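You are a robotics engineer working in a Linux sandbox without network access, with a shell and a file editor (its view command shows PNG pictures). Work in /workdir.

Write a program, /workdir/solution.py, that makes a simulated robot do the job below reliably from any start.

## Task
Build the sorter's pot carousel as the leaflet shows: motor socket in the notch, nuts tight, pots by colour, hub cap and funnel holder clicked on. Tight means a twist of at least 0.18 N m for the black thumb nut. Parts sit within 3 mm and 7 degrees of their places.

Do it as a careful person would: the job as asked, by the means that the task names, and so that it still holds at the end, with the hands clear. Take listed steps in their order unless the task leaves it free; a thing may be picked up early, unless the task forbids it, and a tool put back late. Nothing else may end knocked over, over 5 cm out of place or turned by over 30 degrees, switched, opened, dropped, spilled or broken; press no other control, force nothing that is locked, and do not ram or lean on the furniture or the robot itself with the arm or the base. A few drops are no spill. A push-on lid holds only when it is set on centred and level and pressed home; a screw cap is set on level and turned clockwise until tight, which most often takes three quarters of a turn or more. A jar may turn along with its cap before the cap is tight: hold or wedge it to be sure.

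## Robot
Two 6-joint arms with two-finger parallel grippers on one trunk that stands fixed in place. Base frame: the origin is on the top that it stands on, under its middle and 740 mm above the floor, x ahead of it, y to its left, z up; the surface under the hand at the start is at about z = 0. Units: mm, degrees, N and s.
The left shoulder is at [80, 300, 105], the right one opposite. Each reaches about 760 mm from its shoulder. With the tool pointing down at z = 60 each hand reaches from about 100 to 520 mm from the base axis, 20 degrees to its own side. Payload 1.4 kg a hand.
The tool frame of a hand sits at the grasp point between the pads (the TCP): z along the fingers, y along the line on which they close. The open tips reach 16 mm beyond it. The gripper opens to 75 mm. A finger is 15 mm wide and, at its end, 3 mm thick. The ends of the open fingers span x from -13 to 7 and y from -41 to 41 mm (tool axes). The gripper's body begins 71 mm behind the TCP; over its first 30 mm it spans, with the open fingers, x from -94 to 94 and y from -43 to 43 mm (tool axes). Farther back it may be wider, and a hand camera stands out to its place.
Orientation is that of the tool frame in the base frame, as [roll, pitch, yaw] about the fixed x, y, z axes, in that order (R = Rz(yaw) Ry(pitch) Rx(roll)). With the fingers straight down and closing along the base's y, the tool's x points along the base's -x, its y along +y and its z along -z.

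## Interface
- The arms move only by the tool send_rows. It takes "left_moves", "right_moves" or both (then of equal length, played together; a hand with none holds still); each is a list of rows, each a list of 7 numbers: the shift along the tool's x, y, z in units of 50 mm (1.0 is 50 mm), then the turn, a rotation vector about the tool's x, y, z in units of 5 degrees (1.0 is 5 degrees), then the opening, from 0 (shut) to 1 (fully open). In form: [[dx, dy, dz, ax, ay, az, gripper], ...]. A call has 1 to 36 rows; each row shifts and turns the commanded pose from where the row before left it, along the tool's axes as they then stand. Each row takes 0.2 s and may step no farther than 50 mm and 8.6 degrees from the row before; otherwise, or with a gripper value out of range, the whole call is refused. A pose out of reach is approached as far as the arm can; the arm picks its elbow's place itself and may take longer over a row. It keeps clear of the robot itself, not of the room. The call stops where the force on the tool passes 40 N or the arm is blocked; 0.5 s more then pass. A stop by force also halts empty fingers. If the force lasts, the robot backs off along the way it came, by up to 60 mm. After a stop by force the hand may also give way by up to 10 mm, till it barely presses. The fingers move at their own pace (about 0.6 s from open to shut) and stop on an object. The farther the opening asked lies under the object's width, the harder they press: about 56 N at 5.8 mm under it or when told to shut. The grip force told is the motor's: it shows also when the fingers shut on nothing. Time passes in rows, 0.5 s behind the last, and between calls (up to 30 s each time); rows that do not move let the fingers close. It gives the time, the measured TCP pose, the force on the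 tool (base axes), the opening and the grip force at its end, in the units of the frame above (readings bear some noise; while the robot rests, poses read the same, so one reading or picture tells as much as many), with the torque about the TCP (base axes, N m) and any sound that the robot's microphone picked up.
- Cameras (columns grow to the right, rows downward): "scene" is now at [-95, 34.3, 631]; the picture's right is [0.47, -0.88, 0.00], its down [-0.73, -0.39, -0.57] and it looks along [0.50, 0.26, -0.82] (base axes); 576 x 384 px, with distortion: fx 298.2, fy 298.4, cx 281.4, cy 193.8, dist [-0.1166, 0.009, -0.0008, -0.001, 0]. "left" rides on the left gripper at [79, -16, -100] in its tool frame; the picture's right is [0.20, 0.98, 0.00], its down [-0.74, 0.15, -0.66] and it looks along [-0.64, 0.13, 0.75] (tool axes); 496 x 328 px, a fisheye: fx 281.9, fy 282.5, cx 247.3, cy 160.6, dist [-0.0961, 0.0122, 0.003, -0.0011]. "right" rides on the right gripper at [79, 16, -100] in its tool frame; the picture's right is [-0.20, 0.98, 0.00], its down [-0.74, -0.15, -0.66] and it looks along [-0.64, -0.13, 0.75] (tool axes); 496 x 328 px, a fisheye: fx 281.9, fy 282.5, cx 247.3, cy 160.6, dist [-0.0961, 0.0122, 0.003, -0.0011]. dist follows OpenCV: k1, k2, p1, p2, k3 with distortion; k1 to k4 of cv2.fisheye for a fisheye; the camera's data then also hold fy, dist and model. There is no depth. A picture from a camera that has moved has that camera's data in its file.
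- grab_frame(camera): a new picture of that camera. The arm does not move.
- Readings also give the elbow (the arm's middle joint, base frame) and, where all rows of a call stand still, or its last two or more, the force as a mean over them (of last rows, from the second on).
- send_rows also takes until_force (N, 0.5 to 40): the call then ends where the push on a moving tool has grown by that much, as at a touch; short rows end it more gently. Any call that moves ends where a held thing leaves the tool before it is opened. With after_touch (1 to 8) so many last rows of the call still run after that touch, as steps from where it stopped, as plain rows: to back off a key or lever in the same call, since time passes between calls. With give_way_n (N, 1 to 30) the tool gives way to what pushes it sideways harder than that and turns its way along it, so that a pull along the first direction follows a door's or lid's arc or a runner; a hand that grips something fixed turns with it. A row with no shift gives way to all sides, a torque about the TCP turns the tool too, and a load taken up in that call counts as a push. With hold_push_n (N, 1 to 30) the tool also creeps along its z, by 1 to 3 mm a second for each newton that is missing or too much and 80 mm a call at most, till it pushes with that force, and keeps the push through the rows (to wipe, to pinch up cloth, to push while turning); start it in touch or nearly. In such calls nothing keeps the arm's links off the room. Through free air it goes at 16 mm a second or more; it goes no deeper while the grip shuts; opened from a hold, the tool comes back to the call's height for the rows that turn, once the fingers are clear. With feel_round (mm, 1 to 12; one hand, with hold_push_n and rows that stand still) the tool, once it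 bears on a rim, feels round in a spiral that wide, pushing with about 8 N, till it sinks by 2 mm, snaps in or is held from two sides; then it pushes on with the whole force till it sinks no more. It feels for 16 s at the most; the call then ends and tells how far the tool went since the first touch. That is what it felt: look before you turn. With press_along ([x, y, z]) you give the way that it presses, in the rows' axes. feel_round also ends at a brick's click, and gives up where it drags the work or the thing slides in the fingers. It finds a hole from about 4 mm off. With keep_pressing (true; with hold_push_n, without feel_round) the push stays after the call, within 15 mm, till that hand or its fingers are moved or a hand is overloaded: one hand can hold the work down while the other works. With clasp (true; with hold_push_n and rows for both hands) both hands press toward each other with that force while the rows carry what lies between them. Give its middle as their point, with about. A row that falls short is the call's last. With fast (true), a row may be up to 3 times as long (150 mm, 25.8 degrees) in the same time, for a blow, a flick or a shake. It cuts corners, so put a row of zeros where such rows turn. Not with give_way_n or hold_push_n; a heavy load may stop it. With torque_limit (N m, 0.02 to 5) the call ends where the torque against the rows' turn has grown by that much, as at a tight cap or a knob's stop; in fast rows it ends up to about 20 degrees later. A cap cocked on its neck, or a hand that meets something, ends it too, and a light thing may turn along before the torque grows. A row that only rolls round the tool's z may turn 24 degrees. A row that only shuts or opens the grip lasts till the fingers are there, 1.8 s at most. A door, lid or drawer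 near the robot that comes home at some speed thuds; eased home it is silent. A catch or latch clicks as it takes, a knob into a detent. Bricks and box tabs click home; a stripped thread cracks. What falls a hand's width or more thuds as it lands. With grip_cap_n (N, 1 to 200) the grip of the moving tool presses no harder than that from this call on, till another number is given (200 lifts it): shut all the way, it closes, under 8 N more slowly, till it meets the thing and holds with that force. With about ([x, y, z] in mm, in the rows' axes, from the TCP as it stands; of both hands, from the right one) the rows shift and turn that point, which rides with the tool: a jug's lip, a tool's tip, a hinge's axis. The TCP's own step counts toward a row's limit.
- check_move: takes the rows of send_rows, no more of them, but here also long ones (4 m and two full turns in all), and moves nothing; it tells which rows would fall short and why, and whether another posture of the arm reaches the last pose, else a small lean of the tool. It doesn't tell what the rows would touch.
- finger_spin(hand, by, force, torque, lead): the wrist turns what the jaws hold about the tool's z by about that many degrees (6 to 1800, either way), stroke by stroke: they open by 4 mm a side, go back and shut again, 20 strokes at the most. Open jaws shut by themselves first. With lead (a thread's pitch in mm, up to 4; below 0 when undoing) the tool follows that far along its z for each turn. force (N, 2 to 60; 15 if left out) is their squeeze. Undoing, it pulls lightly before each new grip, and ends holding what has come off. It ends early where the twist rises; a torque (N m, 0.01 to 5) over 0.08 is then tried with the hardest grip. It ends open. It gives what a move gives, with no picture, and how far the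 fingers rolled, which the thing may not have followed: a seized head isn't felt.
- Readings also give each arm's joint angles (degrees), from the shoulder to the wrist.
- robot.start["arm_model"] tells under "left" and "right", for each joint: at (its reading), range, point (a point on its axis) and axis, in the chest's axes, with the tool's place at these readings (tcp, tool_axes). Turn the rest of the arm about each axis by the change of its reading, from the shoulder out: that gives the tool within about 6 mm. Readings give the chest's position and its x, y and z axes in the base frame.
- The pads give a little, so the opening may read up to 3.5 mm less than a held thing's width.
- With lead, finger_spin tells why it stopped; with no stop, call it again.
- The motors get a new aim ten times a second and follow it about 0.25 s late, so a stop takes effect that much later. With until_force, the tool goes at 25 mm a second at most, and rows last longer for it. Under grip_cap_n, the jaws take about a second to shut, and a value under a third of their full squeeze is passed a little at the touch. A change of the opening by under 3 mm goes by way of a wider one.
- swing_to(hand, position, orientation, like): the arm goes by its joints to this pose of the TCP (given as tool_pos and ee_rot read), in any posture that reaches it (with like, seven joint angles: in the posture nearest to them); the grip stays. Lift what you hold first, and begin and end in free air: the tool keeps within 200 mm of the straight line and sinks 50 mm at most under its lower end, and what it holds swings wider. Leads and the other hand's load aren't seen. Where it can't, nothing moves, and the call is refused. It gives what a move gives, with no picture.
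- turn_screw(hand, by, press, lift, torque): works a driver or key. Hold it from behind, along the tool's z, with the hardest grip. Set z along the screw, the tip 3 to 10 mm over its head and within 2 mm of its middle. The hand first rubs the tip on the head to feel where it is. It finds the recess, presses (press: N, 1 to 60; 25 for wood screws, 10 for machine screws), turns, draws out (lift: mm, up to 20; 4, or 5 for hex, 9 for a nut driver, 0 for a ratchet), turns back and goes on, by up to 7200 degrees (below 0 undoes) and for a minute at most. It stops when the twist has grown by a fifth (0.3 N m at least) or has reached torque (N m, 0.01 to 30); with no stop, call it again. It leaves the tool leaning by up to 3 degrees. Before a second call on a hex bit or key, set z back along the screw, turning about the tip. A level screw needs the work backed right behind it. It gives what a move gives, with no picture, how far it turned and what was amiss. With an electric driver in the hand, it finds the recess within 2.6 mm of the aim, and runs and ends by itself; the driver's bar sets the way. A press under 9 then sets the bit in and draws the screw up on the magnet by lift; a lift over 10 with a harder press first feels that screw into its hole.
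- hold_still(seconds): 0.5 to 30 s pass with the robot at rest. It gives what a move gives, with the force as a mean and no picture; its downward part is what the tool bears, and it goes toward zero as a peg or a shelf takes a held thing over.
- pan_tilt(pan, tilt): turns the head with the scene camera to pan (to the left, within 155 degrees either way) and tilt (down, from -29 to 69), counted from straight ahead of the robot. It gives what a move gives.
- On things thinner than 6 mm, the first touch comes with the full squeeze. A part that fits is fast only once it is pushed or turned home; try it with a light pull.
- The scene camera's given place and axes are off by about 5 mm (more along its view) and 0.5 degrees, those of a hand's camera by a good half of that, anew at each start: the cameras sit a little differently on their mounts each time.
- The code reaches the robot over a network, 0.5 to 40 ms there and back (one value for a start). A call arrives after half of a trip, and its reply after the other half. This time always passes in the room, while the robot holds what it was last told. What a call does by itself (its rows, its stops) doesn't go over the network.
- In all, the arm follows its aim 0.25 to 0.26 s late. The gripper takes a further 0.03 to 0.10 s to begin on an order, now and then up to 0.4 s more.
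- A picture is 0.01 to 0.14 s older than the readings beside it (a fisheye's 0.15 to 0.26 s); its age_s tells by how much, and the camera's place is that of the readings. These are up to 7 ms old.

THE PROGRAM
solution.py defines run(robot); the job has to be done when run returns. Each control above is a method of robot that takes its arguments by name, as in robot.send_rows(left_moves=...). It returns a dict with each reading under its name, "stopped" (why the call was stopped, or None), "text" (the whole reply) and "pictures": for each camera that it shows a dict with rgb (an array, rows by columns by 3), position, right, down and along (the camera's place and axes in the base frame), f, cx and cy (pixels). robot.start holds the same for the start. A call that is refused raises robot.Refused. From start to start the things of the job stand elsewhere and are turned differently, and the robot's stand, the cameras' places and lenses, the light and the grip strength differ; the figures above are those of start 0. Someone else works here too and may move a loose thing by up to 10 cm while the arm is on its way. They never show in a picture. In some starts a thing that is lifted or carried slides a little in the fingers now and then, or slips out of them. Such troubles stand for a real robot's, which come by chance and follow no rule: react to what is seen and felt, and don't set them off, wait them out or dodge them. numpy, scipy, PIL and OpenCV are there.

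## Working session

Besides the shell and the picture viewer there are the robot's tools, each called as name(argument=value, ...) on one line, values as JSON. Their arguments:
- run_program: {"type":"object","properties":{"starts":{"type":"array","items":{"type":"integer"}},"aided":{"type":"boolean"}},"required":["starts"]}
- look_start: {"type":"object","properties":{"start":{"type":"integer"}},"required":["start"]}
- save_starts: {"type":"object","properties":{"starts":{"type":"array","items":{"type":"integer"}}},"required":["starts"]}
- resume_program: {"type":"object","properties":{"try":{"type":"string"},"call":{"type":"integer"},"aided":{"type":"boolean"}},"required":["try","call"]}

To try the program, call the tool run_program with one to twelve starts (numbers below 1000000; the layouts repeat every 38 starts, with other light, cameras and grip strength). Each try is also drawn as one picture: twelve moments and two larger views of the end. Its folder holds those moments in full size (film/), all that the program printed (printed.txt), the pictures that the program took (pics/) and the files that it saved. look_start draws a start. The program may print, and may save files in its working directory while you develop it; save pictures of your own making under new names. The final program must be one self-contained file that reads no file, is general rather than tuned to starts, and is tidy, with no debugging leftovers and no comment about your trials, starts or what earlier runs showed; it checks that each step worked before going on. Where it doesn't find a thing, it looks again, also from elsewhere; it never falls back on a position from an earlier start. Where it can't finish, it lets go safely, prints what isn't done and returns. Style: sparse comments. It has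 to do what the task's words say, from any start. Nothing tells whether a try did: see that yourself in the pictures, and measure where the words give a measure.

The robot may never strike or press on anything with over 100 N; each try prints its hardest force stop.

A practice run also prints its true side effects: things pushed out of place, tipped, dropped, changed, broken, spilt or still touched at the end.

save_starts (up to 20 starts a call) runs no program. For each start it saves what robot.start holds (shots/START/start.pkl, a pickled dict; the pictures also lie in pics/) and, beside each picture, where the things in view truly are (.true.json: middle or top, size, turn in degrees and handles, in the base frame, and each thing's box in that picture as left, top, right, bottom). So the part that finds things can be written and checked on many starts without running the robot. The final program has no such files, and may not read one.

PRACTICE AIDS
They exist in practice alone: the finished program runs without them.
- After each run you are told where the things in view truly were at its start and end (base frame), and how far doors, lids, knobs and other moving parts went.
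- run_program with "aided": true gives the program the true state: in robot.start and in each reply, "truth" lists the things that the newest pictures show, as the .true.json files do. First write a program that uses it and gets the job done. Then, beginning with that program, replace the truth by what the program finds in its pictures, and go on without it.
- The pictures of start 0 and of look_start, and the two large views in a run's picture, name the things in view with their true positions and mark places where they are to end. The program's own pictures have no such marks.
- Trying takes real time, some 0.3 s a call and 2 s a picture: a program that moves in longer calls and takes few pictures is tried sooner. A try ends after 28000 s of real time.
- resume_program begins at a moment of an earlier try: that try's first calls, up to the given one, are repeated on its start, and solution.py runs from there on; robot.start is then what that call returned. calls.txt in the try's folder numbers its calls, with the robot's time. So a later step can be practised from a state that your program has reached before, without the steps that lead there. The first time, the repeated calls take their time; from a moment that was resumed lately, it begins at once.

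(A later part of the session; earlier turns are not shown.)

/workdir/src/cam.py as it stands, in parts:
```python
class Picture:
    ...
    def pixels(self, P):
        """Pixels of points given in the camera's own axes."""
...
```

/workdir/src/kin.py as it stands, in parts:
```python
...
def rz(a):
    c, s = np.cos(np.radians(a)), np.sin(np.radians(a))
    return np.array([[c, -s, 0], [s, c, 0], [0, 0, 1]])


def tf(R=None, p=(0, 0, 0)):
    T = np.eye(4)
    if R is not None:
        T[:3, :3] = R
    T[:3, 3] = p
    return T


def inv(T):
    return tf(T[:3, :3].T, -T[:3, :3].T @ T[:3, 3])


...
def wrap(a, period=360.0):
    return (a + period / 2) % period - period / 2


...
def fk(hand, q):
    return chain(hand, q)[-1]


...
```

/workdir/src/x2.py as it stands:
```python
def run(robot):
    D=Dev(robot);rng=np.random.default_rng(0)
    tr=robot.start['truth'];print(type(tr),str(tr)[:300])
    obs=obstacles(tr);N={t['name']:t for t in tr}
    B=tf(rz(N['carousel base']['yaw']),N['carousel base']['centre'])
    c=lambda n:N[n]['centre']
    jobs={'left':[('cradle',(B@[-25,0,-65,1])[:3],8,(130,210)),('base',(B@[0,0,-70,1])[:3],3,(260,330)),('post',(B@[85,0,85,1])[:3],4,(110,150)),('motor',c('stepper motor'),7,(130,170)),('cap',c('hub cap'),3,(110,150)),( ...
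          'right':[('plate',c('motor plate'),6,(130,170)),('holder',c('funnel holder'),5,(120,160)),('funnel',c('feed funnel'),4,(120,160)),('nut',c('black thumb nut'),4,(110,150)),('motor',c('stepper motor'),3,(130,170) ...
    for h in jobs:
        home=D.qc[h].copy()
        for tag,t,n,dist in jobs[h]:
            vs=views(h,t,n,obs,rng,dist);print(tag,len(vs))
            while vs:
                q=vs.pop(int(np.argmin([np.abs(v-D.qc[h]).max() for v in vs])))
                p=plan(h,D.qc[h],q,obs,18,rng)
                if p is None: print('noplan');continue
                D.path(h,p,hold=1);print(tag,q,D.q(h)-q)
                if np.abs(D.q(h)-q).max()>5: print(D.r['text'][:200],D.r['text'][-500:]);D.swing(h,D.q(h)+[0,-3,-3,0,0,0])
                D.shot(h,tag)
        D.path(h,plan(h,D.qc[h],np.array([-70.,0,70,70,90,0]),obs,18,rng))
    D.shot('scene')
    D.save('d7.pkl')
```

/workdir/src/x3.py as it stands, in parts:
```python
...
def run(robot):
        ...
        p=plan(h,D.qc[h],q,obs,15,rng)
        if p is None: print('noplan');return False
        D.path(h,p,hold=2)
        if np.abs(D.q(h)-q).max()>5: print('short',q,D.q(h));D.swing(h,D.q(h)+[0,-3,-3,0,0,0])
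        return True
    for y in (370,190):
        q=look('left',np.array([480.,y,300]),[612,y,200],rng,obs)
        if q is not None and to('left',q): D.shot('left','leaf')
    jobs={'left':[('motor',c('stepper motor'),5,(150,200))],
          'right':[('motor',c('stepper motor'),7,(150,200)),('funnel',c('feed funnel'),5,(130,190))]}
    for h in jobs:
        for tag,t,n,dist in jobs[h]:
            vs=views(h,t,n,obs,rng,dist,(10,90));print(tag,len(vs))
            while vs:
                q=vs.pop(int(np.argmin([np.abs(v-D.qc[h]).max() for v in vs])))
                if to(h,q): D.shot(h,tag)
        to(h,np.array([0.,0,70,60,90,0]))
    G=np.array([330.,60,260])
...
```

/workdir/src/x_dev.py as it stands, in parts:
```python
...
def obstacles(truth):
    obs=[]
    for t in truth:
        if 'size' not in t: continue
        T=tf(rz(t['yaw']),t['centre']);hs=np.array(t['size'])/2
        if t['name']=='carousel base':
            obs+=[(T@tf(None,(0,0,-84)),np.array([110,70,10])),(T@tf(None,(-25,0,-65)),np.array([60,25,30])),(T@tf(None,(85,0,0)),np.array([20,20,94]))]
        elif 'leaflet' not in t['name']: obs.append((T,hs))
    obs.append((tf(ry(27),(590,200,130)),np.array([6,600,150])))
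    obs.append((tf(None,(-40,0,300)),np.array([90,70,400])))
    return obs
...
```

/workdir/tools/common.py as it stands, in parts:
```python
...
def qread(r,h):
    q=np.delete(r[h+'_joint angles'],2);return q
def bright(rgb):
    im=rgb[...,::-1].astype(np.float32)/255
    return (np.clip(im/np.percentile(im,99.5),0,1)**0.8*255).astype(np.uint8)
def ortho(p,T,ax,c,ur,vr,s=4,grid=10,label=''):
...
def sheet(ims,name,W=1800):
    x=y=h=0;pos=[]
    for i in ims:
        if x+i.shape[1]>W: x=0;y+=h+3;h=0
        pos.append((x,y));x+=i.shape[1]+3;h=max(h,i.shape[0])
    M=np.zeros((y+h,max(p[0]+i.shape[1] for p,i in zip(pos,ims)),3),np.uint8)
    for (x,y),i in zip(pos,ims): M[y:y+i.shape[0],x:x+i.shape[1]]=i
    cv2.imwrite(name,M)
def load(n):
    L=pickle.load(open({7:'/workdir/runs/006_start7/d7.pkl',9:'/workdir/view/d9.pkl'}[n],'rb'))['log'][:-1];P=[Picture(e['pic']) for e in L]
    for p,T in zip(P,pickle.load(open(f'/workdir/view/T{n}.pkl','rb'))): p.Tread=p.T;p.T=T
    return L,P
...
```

View /workdir/view/a.png

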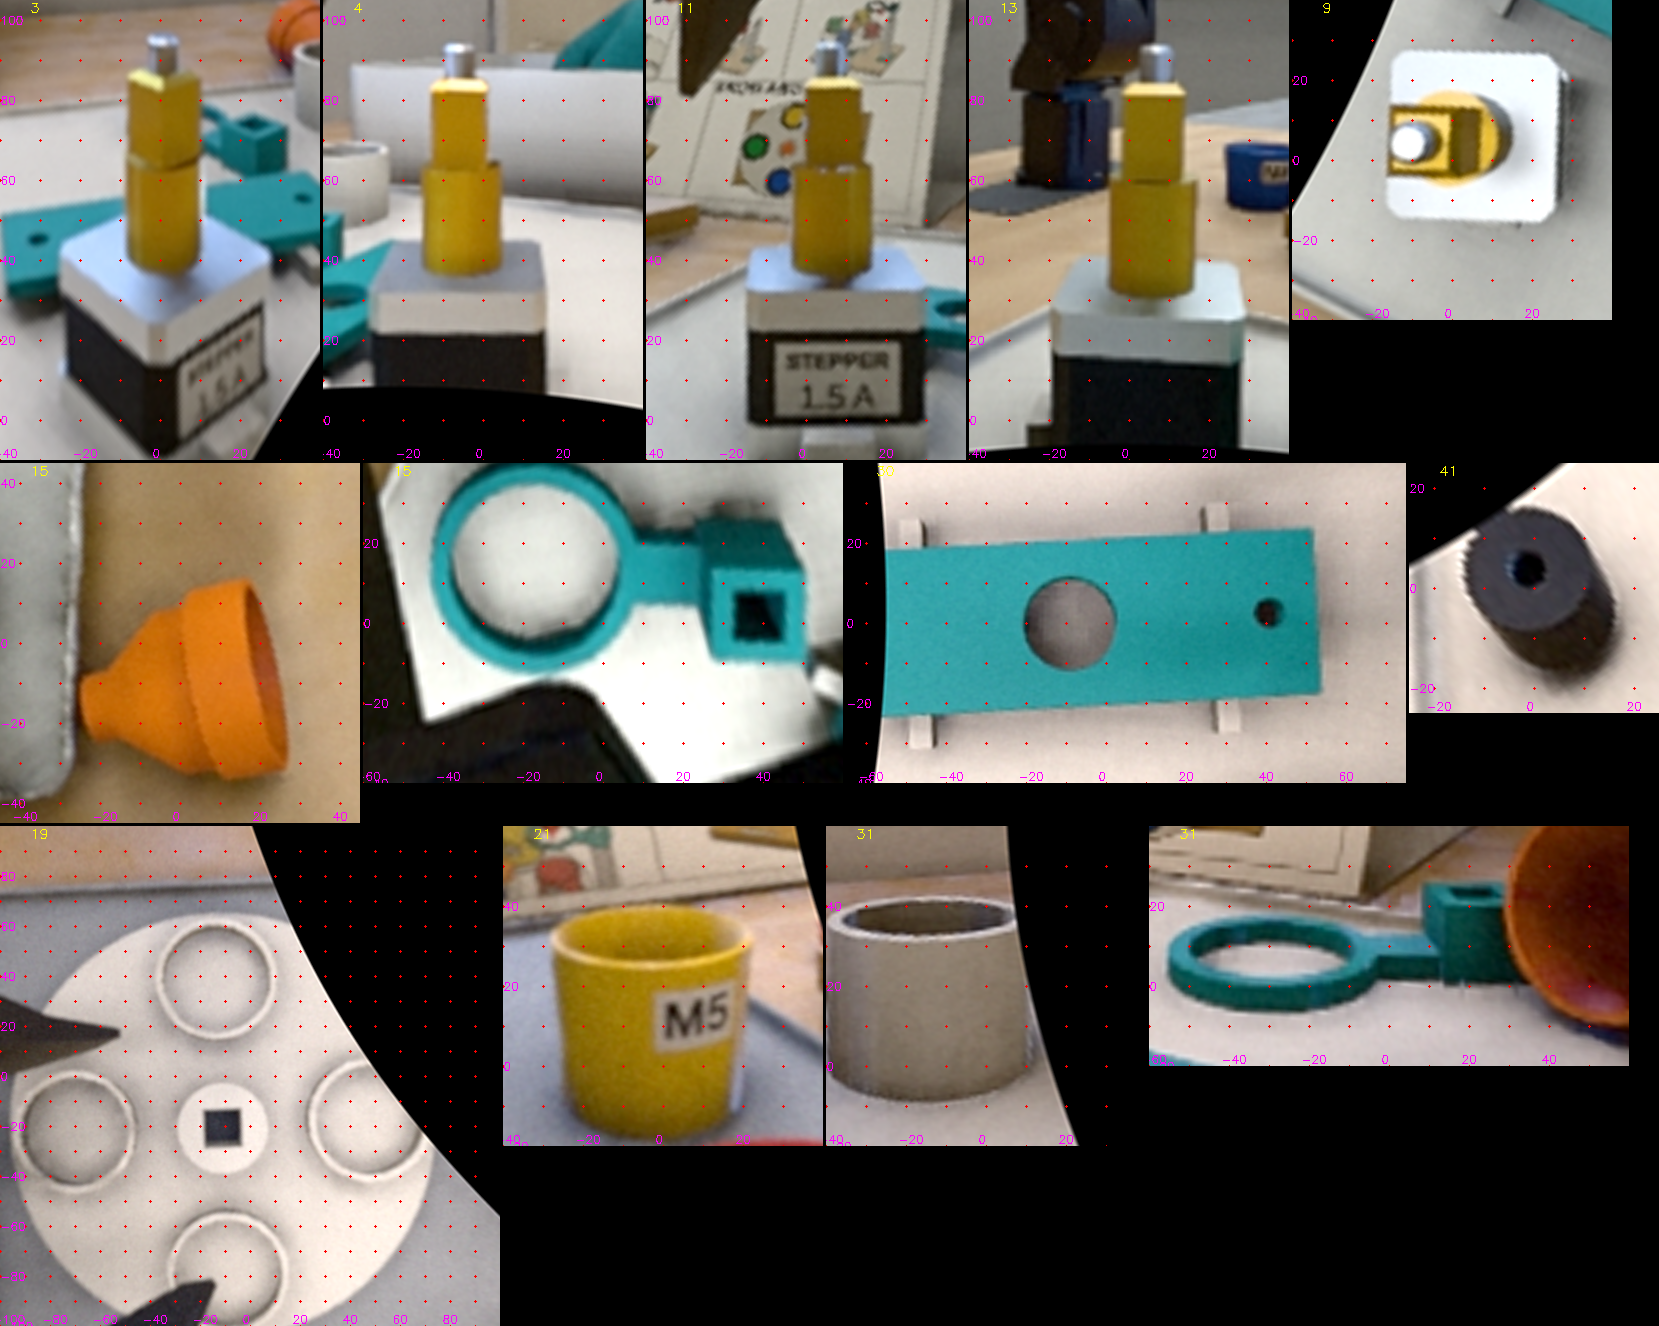

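```bash
cd /workdir
cat > src/shape.py <<'E'


PAINTS = ['none', 'teal', 'orange', 'red', 'yellow', 'green', 'blue', 'brass', 'black', 'hand', 'white', 'steel',
          'wood', 'grey']


def ring(r, z, x=0.0, y=0.0, n=32):
    a = np.arange(n) * 2 * np.pi / n
    r = r * (1 + 3.3 / n ** 2)
    return np.c_[x + r * np.cos(a), y + r * np.sin(a), np.full(n, float(z))]


def square(hx, hy, z, x=0.0, y=0.0, n=4):
    a = (np.arange(n) + (0.5 if n == 4 else 0)) * 2 * np.pi / n
    m = np.maximum(np.abs(np.cos(a)), np.abs(np.sin(a)))
    return np.c_[x + hx * np.cos(a) / m, y + hy * np.sin(a) / m, np.full(n, float(z))]


def skin(loops, paint):
    """Quads between loops that run from the bottom's middle, outside, to the top's middle."""
    L = np.array(loops, float)
    M = np.roll(L, -1, 1)
    quads = np.stack([L[:-1], M[:-1], M[1:], L[1:]], 2)
    paint = [paint] * len(quads) if isinstance(paint, str) else paint
    return quads, np.repeat([[PAINTS.index(p)] for p in paint], L.shape[1], 1)


def lathe(profile, paint, x=0.0, y=0.0, n=32):
    return skin([ring(r, z, x, y, n) for r, z in profile], paint)


def block(x0, x1, y0, y1, z0, z1, paint):
    x, y, hx, hy = (x0 + x1) / 2, (y0 + y1) / 2, (x1 - x0) / 2, (y1 - y0) / 2
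    return skin([square(k * hx, k * hy, z, x, y) for k, z in ((0, z0), (1, z0), (1, z1), (0, z1))], paint)


class Shape:
    def __init__(self, skins):
        faces, paints, ends, sides, n = [], [], [], [], 0
        for quads, paint in skins:
            k = n + np.arange(paint.size).reshape(paint.shape)
            n += paint.size
            faces.append(quads.reshape(-1, 4, 3))
            paints.append(paint.ravel())
            ends += [quads[:, :, :2].reshape(-1, 2, 3), quads[-1][:, 2:], quads[:, :, 1:3].reshape(-1, 2, 3)]
            sides += [np.c_[k.ravel(), np.roll(k, 1, 0).ravel()], np.c_[k[-1], k[0]],
                      np.c_[k.ravel(), np.roll(k, -1, 1).ravel()]]
        self.faces, self.paint = np.vstack(faces), np.concatenate(paints)
        self.ends, self.sides = np.vstack(ends), np.vstack(sides)
        N = np.cross(self.faces[:, 2] - self.faces[:, 0], self.faces[:, 3] - self.faces[:, 1])
        self.area = np.linalg.norm(N, axis=1) / 2
        self.normal = N / (2 * self.area[:, None] + 1e-12)
        a, b = self.sides.T
        self.sharp = ((self.normal[a] * self.normal[b]).sum(1) < 0.8) | (self.paint[a] != self.paint[b])
        points = self.faces.reshape(-1, 3)
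        self.lo, self.hi = points.min(0), points.max(0)
        self.middle = (self.lo + self.hi) / 2
        self.radius = np.linalg.norm(points - self.middle, axis=1).max()

    def facing(self, eye):
        return ((eye - self.faces.mean(1)) * self.normal).sum(1) > 0

    def cast(self, eye, rays):
        """Distance and face of the first hit along unit rays from the eye."""
        dist, face = np.full(len(rays), np.inf), np.zeros(len(rays), int)
        c = self.middle - eye
        near = np.flatnonzero((c @ c - np.maximum(rays @ c, 0) ** 2) < self.radius ** 2)
        front = np.flatnonzero(self.facing(eye))
        if len(near) and len(front):
            V, d = self.faces[front] - eye, rays[near]
            W = np.cross(V, np.roll(V, -1, 1))
            inside = d @ W[:, 0].T <= 1e-9
            for k in (1, 2, 3):
                inside &= d @ W[:, k].T <= 1e-9
            i, j = np.nonzero(inside)
            N = self.normal[front[j]]
            t = (V.mean(1)[j] * N).sum(1) / np.minimum((d[i] * N).sum(1), -1e-9)
            order = np.argsort(-t)
            dist[near[i[order]]], face[near[i[order]]] = t[order], front[j[order]]
        return dist, face
E
cat > src/see.py <<'E'


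HUES = {'teal': (178, 22, 0.3), 'orange': (20, 11, 0.62), 'red': (356, 14, 0.55), 'yellow': (47, 11, 0.62),
        'green': (125, 30, 0.4), 'blue': (222, 18, 0.58), 'brass': (44, 12, 0.62)}


def ramp(v, lo, hi):
    return np.clip((v - lo) / (hi - lo), 0, 1)


def sample(image, uv):
    flat = uv.reshape(-1, uv.shape[-2], 2).astype(np.float32)
    out = cv2.remap(image, flat[..., 0], flat[..., 1], cv2.INTER_LINEAR, borderMode=cv2.BORDER_REPLICATE)
    return out.reshape(uv.shape[:-1] + image.shape[2:])


class View(Picture):
    def __init__(self, data):
        super().__init__(data)
        rgb = cv2.GaussianBlur(self.rgb.astype(np.float32), (0, 0), 0.6)
        self.level = np.percentile(rgb.max(2), 80)
        self.img = rgb / self.level
        y = self.img @ np.float32([0.3, 0.5, 0.2])
        self.tone = np.dstack([y, (self.img[..., 0] - y) * 0.9, (self.img[..., 2] - y) * 0.9])
        self.hsv = cv2.cvtColor(self.img + 0.02, cv2.COLOR_RGB2HSV)
        self.keys = {}

    def key(self, paint):
        """How much each pixel looks like this paint, 0 to 1; None for paints without a colour of their own."""
        if paint not in self.keys:
            h, s, v = self.hsv[..., 0], self.hsv[..., 1], self.hsv[..., 2]
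            k = None
            if paint in HUES:
                hue, width, sat = HUES[paint]
                k = ramp(np.abs(wrap(h - hue)), 1.3 * width, 0.7 * width) * ramp(s, sat - 0.1, sat + 0.06)
            elif paint == 'black':
                k = ramp(v, 0.55, 0.35) * ramp(s * v, 0.2, 0.12)
            elif paint == 'hand':
                k = ramp(v, 0.75, 0.3)
            self.keys[paint] = None if k is None else k.astype(np.float32)
        return self.keys[paint]

    def inside(self, uv, rim=3):
        ok = np.all((uv > rim) & (uv < (self.w - 1 - rim, self.h - 1 - rim)), -1)
        return ok & (np.linalg.norm(uv - self.c, axis=-1) < 266 - rim) if self.fisheye else ok

    def outline(self, shape, T, others=(), step=3.0):
        """Visible edge points of a shape whose pose in the camera's axes is T."""
        eye = inv(T)[:3, 3]
        front = shape.facing(eye)[shape.sides]
        e = np.flatnonzero((front[:, 0] != front[:, 1]) | (shape.sharp & front[:, 0]))
        A, B = shape.ends[e, 0], shape.ends[e, 1]
        mid = (A + B) / 2 - eye
        length = np.cumsum(np.linalg.norm(np.cross(B - A, mid), axis=1) / (mid * mid).sum(1) * self.f[0] / step)
        at = np.arange(0.5, length[-1] if len(e) else 0)
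        k = np.searchsorted(length, at)
        t = (length[k] - at) / np.diff(np.r_[0, length])[k]
        P = A[k] + (B - A)[k] * t[:, None]
        C = P @ T[:3, :3].T + T[:3, 3]
        ok = self.inside(self.pixels(C)) & (C[:, 2] > 10)
        P, C, k, t = P[ok], C[ok], k[ok], t[ok]
        far = np.linalg.norm(C, axis=1)
        ray = C / far[:, None]
        along = (B - A)[k] @ T[:3, :3].T
        across = np.cross(ray, along)
        across /= np.linalg.norm(across, axis=1)[:, None] + 1e-12
        rays = np.vstack([ray + across * s / self.f[0] for s in (-0.02, 0.02, -1.2, 1.2)])
        dist, paint, normal = np.full(len(rays), 1e4), np.zeros(len(rays), int), np.zeros((len(rays), 3))
        for other, S in [(shape, T), *others]:
            d, f = other.cast(inv(S)[:3, 3], rays @ S[:3, :3])
            hit = d < dist
            dist[hit], paint[hit], normal[hit] = d[hit], other.paint[f[hit]], other.normal[f[hit]] @ S[:3, :3].T
        dist, paint, normal = dist.reshape(4, -1) - far, paint.reshape(4, -1), normal.reshape(4, -1, 3)
        ok = (np.abs(dist[:2].min(0)) < 1.0) & (dist[2:].min(0) > -12)
        ok &= (paint[0] != paint[1]) | ((normal[0] * normal[1]).sum(1) < 0.8)
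        ok &= (paint[2] != paint[3]) | ((normal[2] * normal[3]).sum(1) < 0.8)
        ok &= ~((paint[0] == paint[1]) & (paint[2] != paint[3]))
        uv = self.pixels(C)
        tangent = self.pixels(C + 0.01 * along / np.linalg.norm(along, axis=1)[:, None]) - uv
        n = tangent[:, ::-1] * (-1, 1) / (np.linalg.norm(tangent, axis=1)[:, None] + 1e-12)
        return {'P': P[ok], 'n': n[ok], 'uv': uv[ok], 'paint': paint[2:].T[ok], 'edge': e[k][ok], 't': t[ok]}

    def profiles(self, edge, reach):
        """Strength of the expected edge at each half pixel along the points' normals."""
        s = np.arange(-2 * reach - 6, 2 * reach + 7) / 2
        n = edge['n']
        uv = edge['uv'][:, None] + s[:, None] * n[:, None]
        side = n[:, None, ::-1] * (-1, 1)
        tone = sum(sample(self.tone, uv + side * k) for k in (-1.0, 0.0, 1.0)) / 3
        power = np.linalg.norm(tone[:, 8:-4] - tone[:, 4:-8], axis=2)
        gate, keyed = np.zeros(power.shape), np.zeros(len(n), bool)
        for p in np.unique(edge['paint']):
            key = self.key(PAINTS[p])
            if key is not None:
                sign = (edge['paint'][:, 0] == p).astype(float) - (edge['paint'][:, 1] == p)
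                m = sign != 0
                if m.any():
                    k = sample(key, uv[m])
                    change = (k[:, 1:-11] + k[:, 3:-9] - k[:, 9:-3] - k[:, 11:-1]) / 2 * sign[m, None]
                    gate[m] = np.maximum(gate[m], ramp(change, 0.05, 0.4))
                    keyed |= m
        gate[~keyed] = 1
        return s[6:-6], power, gate * self.inside(uv[:, 6:-6], 1), keyed

    def match(self, edge, sigma):
        """Offset along the normal to the likeliest edge near each point, and its weight."""
        s, power, gate, keyed = self.profiles(edge, int(2.5 * sigma) + 2)
        peak = (power[:, 1:-1] >= power[:, :-2]) & (power[:, 1:-1] > power[:, 2:])
        value = (power / (power + 0.1) * gate * ramp(power, 0.015, 0.04))[:, 1:-1] * peak
        k = np.argmax(value * np.exp(-0.5 * (s[1:-1] / (sigma + 1)) ** 2), 1)
        i = np.arange(len(k))
        a, b, c = power[i, k], power[i, k + 1], power[i, k + 2]
        return s[k + 1] + 0.25 * np.clip((c - a) / (2 * b - a - c + 1e-6), -1, 1), value[i, k], keyed

    def slopes(self, C, n):
        """Change of the points' places along their normals with a shift and a turn in the camera's axes."""
        uv = self.pixels(C)
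        g = np.stack([((self.pixels(C + 0.01 * d) - uv) * n).sum(1) / 0.01 for d in np.eye(3)], 1)
        return np.c_[g, np.radians(np.cross(C, g))]
E
cat > tools/models.py <<'E'
# parametric models for offline fitting; origin: on the part's axis, at its bottom
DIM={
'base':dict(zb=15,ci=22.2,co=26,zc=27,notch=11,sx=50,sr=6,zs=55,tr=3,zt=73,px=112,ph=10,zp=171,gh=6,zg=187,fx=18,fy=22,zf=19,lx=32,ly0=-63,ly1=-46,x0=-80,x1=140,yb=70),
'motor':dict(h=21,ch=3.5,z1=8,z2=31,z3=40,rc=10,z4=44,z5=67,sq=7,z6=87,rp=4,z7=97,sw=8,sd=28,sz0=1,sz1=8,lw=14,lz0=11,lz1=28),
'plate':dict(hx=62,hy=21,t=6,r=11.7,sx=50,sr=3.6),
'nut':dict(r=13,h=14,ri=3.2),
'cap':dict(r=12,h=16),
'table':dict(r=88,t=4,rh=18,zh=22,sq=7.5,R=60,ro=24,ri=21.5,zr=11),
'pot':dict(r0=19.5,r1=22,h=36,w=2),
'holder':dict(d=52,ro=26.5,ri=21.5,t=7,nw=7,b=11.5,h=20,sq=6.4),
'funnel':dict(r0=8,z1=6,r2=21,z2=26,z3=32,r=24,h=46,w=2),
'stand':dict(ro=24,ri=21,h=36),
}
def build(name,d,colour='red'):
    globals().update(d)
    if name=='base':
        S=[block(x0,x1,-yb,yb,0,zb,'wood'),block(-lx,lx,ly0,ly1,zb,zb+.2,'white'),block(-co,co,ci,co,zb,zc,'teal'),
           block(px-fx,px+fx,-fy,fy,zb,zf,'teal'),block(px-ph,px+ph,-ph,ph,zf,zp,'steel'),block(px-gh,px+gh,-gh,gh,zp,zg,'steel')]
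        for s in (-1,1):
            S+=[block(*sorted((s*ci,s*co)),-co,ci,zb,zc,'teal'),block(*sorted((s*notch,s*ci)),-co,-ci,zb,zc,'teal'),
                lathe([(0,zb),(sr,zb),(sr,zs),(tr,zs),(tr,zt),(0,zt)],'steel',s*sx,n=16)]
    if name=='motor':
        o=np.array([(h,h-ch),(h-ch,h),(ch-h,h),(-h,h-ch),(-h,ch-h),(ch-h,-h),(h-ch,-h),(h,ch-h)])
        S=[skin([np.c_[o*k,[z]*8] for k,z in ((0,0),(1,0),(1,z1),(1,z2),(1,z3),(0,z3))],['steel','steel','black','steel','steel']),
           lathe([(0,z4),(rc,z4),(rc,z5),(0,z5)],'brass',n=24),block(-sq,sq,-sq,sq,z5,z6,'brass'),lathe([(0,z6),(rp,z6),(rp,z7),(0,z7)],'steel',n=16),
           block(-sw,sw,-sd,-h,sz0,sz1,'white'),block(-lw,lw,-h-.2,-h,lz0,lz1,'white')]
    if name=='plate':
        S=[]
        for x,w,rr in ((0,2*sx-hx,r),(-sx,hx-sx,sr),(sx,hx-sx,sr)):
            S.append(skin([ring(rr,0,x,n=24),square(w,hy,0,x,n=24),square(w,hy,t,x,n=24),ring(rr,t,x,n=24),ring(rr,0,x,n=24)],'teal'))
    if name=='nut': S=[lathe([(ri,0),(r,0),(r,h),(ri,h),(ri,0)],'black',n=24)]
    if name=='cap': S=[lathe([(0,0),(r,0),(r,h),(0,h)],'orange',n=24)]
    if name=='table':
        S=[skin([square(sq,sq,0,n=64),ring(r,0,n=64),ring(r,t,n=64),ring(rh,t,n=64),ring(rh,zh,n=64),square(sq,sq,zh,n=64),square(sq,sq,0,n=64)],'white')]
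        S+=[lathe([(ri,t),(ro,t),(ro,zr),(ri,zr),(ri,t)],'white',x,y) for x,y in ((R,0),(0,R),(-R,0),(0,-R))]
    if name=='pot': S=[lathe([(0,0),(r0,0),(r1,h),(r1-w,h),(r0-w,2),(0,2)],colour)]
    if name=='holder':
        dd=d['d'] if isinstance(d,dict) else d
        S=[lathe([(ri,0),(ro,0),(ro,t),(ri,t),(ri,0)],'teal',-dd),block(ro-3-dd,-b,-nw,nw,0,t,'teal'),
           skin([square(k,k,z) for k,z in ((sq,0),(b,0),(b,h),(sq,h),(sq,0))],'teal')]
    if name=='funnel': S=[lathe([(r0-w,0),(r0,0),(r0,z1),(r2,z2),(r2,z3),(r,z3),(r,h),(r-w,h),(r2-w,z2),(r0-w,z1),(r0-w,0)],'orange')]
    if name=='stand': S=[lathe([(ri,0),(ro,0),(ro,h),(ri,h),(ri,0)],'grey')]
    return Shape(S)
E
cat >> tools/common.py <<'E'
exec(open('/workdir/src/shape.py').read());exec(open('/workdir/src/see.py').read())
MG=dict(globals());exec(open('/workdir/tools/models.py').read(),MG);DIM=MG['DIM'];build=MG['build']
NAME={'carousel base':'base','stepper motor':'motor','motor plate':'plate','black thumb nut':'nut','hub cap':'cap','turntable':'table','funnel holder':'holder','feed funnel':'funnel'}
OFF={'base':(-30,0,-93.5),'motor':(0,3.5,-48.5),'plate':(0,0,-3),'nut':(0,0,-7),'cap':(0,0,-8),'table':(0,0,-11),'holder':(33.5,0,-10),'funnel':(0,0,-23),'pot':(0,0,-18)}
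def truthpose(t):
    n=NAME.get(t['name'],'pot' if 'sorting pot' in t['name'] else None)
    if n is None: return None,None
    return n,tf(rz(t['yaw']),t['centre'])@tf(None,OFF[n])
def overlay(v,edges,sc=3,box=None,label=''):
    uv=np.vstack([e['uv'] for e in edges]) if edges else np.zeros((0,2))
    x0,y0,x1,y1=box if box is not None else (0,0,v.w,v.h)
    im=cv2.resize(bright(v.rgb)[y0:y1,x0:x1],None,fx=sc,fy=sc,interpolation=cv2.INTER_CUBIC)
    for u in uv: cv2.circle(im,(int((u[0]-x0+.5)*sc*16-8),int((u[1]-y0+.5)*sc*16-8)),12,(255,0,255),-1,cv2.LINE_AA,4)
    cv2.putText(im,label,(3,12),0,.45,(0,255,255));return im
E
cat > tools/o3.py <<'E'
from common import *
import common
ims=[]
for n,ix in ((7,(23,30)),(9,(4,33-8))):
  L,P=load(n)
  for i in ix[:1] if n==9 else ix:
    v=View(L[i]['pic']);v.T=P[i].T;E=[];t0=time.time()
    for t in L[0]['truth']:
        k,T=truthpose(t)
        if k: E.append(v.outline(build(k,DIM[k]),inv(v.T)@T))
    print(time.time()-t0,[len(e['uv']) for e in E])
    ims.append(overlay(v,E,1.2))
# gripper in its own frame
D=pickle.load(open('runs/008_start9/d9.pkl','rb'))['log'];L,P=load(9)
kT=pickle.load(open('view/kT.pkl','rb'))
for i,h,ax,c,ur in ((23,'left',(0,2),38,(-130,110)),(20,'right',(0,2),0,(-130,110)),(19,'left',(1,2),-20,(-100,100)),(20,'left',(1,2),-20,(-100,100)),(29,'left',(1,2),-20,(-100,100))):
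    e=D[i];p=Picture(e['pic']);off={'left':[1.22,.72,0,-2.3,.97,2.22],'right':[-1.45,.81,.52,.16,.1,3.31]}
    if e['cam']=='right': q=qread(e['r'],'right');p.T=fk('right',q+off['right'])@inv(fk('right',q))@p.T
    ims.append(ortho(p,fk(h,qread(e['r'],h)+off[h]),ax,c,ur,(-260,40),1.7,label=str(i)))
sheet(ims,'view/a.png',1880)
E
python3 tools/o3.py
```

```text
Traceback (most recent call last):
  File "/workdir/tools/o3.py", line 10, in <module>
    if k: E.append(v.outline(build(k,DIM[k]),inv(v.T)@T))
                             ~~~~~^^^^^^^^^^
  File "<string>", line 36, in build
UnboundLocalError: cannot access local variable 'w' where it is not associated with a value
```

```bash
cd /workdir && ls -la . src tools runs && wc -l src/* tools/*
```

```text
.:
total 52
drwxr-xr-x  9 agent agent 4096 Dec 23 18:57 .
drwxr-xr-x 22 root  root  4096 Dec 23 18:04 ..
drwxr-xr-x  2 agent agent 4096 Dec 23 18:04 pics
drwxr-xr-x  8 agent agent 4096 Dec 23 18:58 runs
drwxr-xr-x 40 agent agent 4096 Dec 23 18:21 shots
-rw-r--r--  1 agent agent 8813 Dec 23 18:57 solution.py
drwxr-xr-x  2 agent agent 4096 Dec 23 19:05 src
drwxr-xr-x  3 agent agent 4096 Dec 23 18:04 start0
drwxr-xr-x  2 agent agent 4096 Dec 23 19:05 tools
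drwxr-xr-x  2 agent agent 4096 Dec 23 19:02 view

runs:
total 32
drwxr-xr-x 8 agent agent 4096 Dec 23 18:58 .
drwxr-xr-x 9 agent agent 4096 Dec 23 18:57 ..
drwxr-xr-x 3 agent agent 4096 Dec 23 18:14 002_start1
drwxr-xr-x 4 agent agent 4096 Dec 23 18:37 004_start0
drwxr-xr-x 4 agent agent 4096 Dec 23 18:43 005_start7
drwxr-xr-x 4 agent agent 4096 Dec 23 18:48 006_start7
drwxr-xr-x 4 agent agent 4096 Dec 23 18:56 007_start9
drwxr-xr-x 4 agent agent 4096 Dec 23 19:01 008_start9

src:
total 52
drwxr-xr-x 2 agent agent 4096 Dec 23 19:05 .
drwxr-xr-x 9 agent agent 4096 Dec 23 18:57 ..
-rw-r--r-- 1 agent agent 2086 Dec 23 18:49 cam.py
-rw-r--r-- 1 agent agent 2405 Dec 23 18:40 kin.py
-rw-r--r-- 1 agent agent 6269 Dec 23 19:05 see.py
-rw-r--r-- 1 agent agent 3596 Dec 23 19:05 shape.py
-rw-r--r-- 1 agent agent  741 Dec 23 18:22 x1.py
-rw-r--r-- 1 agent agent 1467 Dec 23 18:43 x2.py
-rw-r--r-- 1 agent agent 1918 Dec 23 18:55 x3.py
-rw-r--r-- 1 agent agent  975 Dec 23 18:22 x_base.py
-rw-r--r-- 1 agent agent 4490 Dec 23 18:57 x_dev.py

tools:
total 68
drwxr-xr-x 2 agent agent 4096 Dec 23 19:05 .
drwxr-xr-x 9 agent agent 4096 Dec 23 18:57 ..
-rw-r--r-- 1 agent agent 1199 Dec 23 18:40 chk.py
-rw-r--r-- 1 agent agent 3860 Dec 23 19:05 common.py
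-rw-r--r-- 1 agent agent 2710 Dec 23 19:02 kfit.py
-rw-r--r-- 1 agent agent 3048 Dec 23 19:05 models.py
-rw-r--r-- 1 agent agent  664 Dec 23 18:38 mont.py
-rw-r--r-- 1 agent agent  615 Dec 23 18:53 o1.py
-rw-r--r-- 1 agent agent  926 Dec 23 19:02 o2.py
-rw-r--r-- 1 agent agent 1038 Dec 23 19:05 o3.py
-rw-r--r-- 1 agent agent  990 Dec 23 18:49 pnp.py
-rw-r--r-- 1 agent agent 2385 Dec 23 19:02 sfm.py
-rw-r--r-- 1 agent agent 1356 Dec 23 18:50 sfm2.py
-rw-r--r-- 1 agent agent 1014 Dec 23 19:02 sfm3.py
-rw-r--r-- 1 agent agent  785 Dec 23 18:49 showlog.py
-rw-r--r-- 1 agent agent  713 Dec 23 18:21 tab.py
-rw-r--r-- 1 agent agent  765 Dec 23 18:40 ws.py
   46 src/cam.py
   86 src/kin.py
  119 src/see.py
   80 src/shape.py
   20 src/x1.py
   22 src/x2.py
   37 src/x3.py
   18 src/x_base.py
   85 src/x_dev.py
   25 tools/chk.py
   60 tools/common.py
   41 tools/kfit.py
   43 tools/models.py
   16 tools/mont.py
   10 tools/o1.py
   12 tools/o2.py
   20 tools/o3.py
   20 tools/pnp.py
   40 tools/sfm.py
   23 tools/sfm2.py
   18 tools/sfm3.py
   14 tools/showlog.py
   14 tools/tab.py
   17 tools/ws.py
  886 total
```

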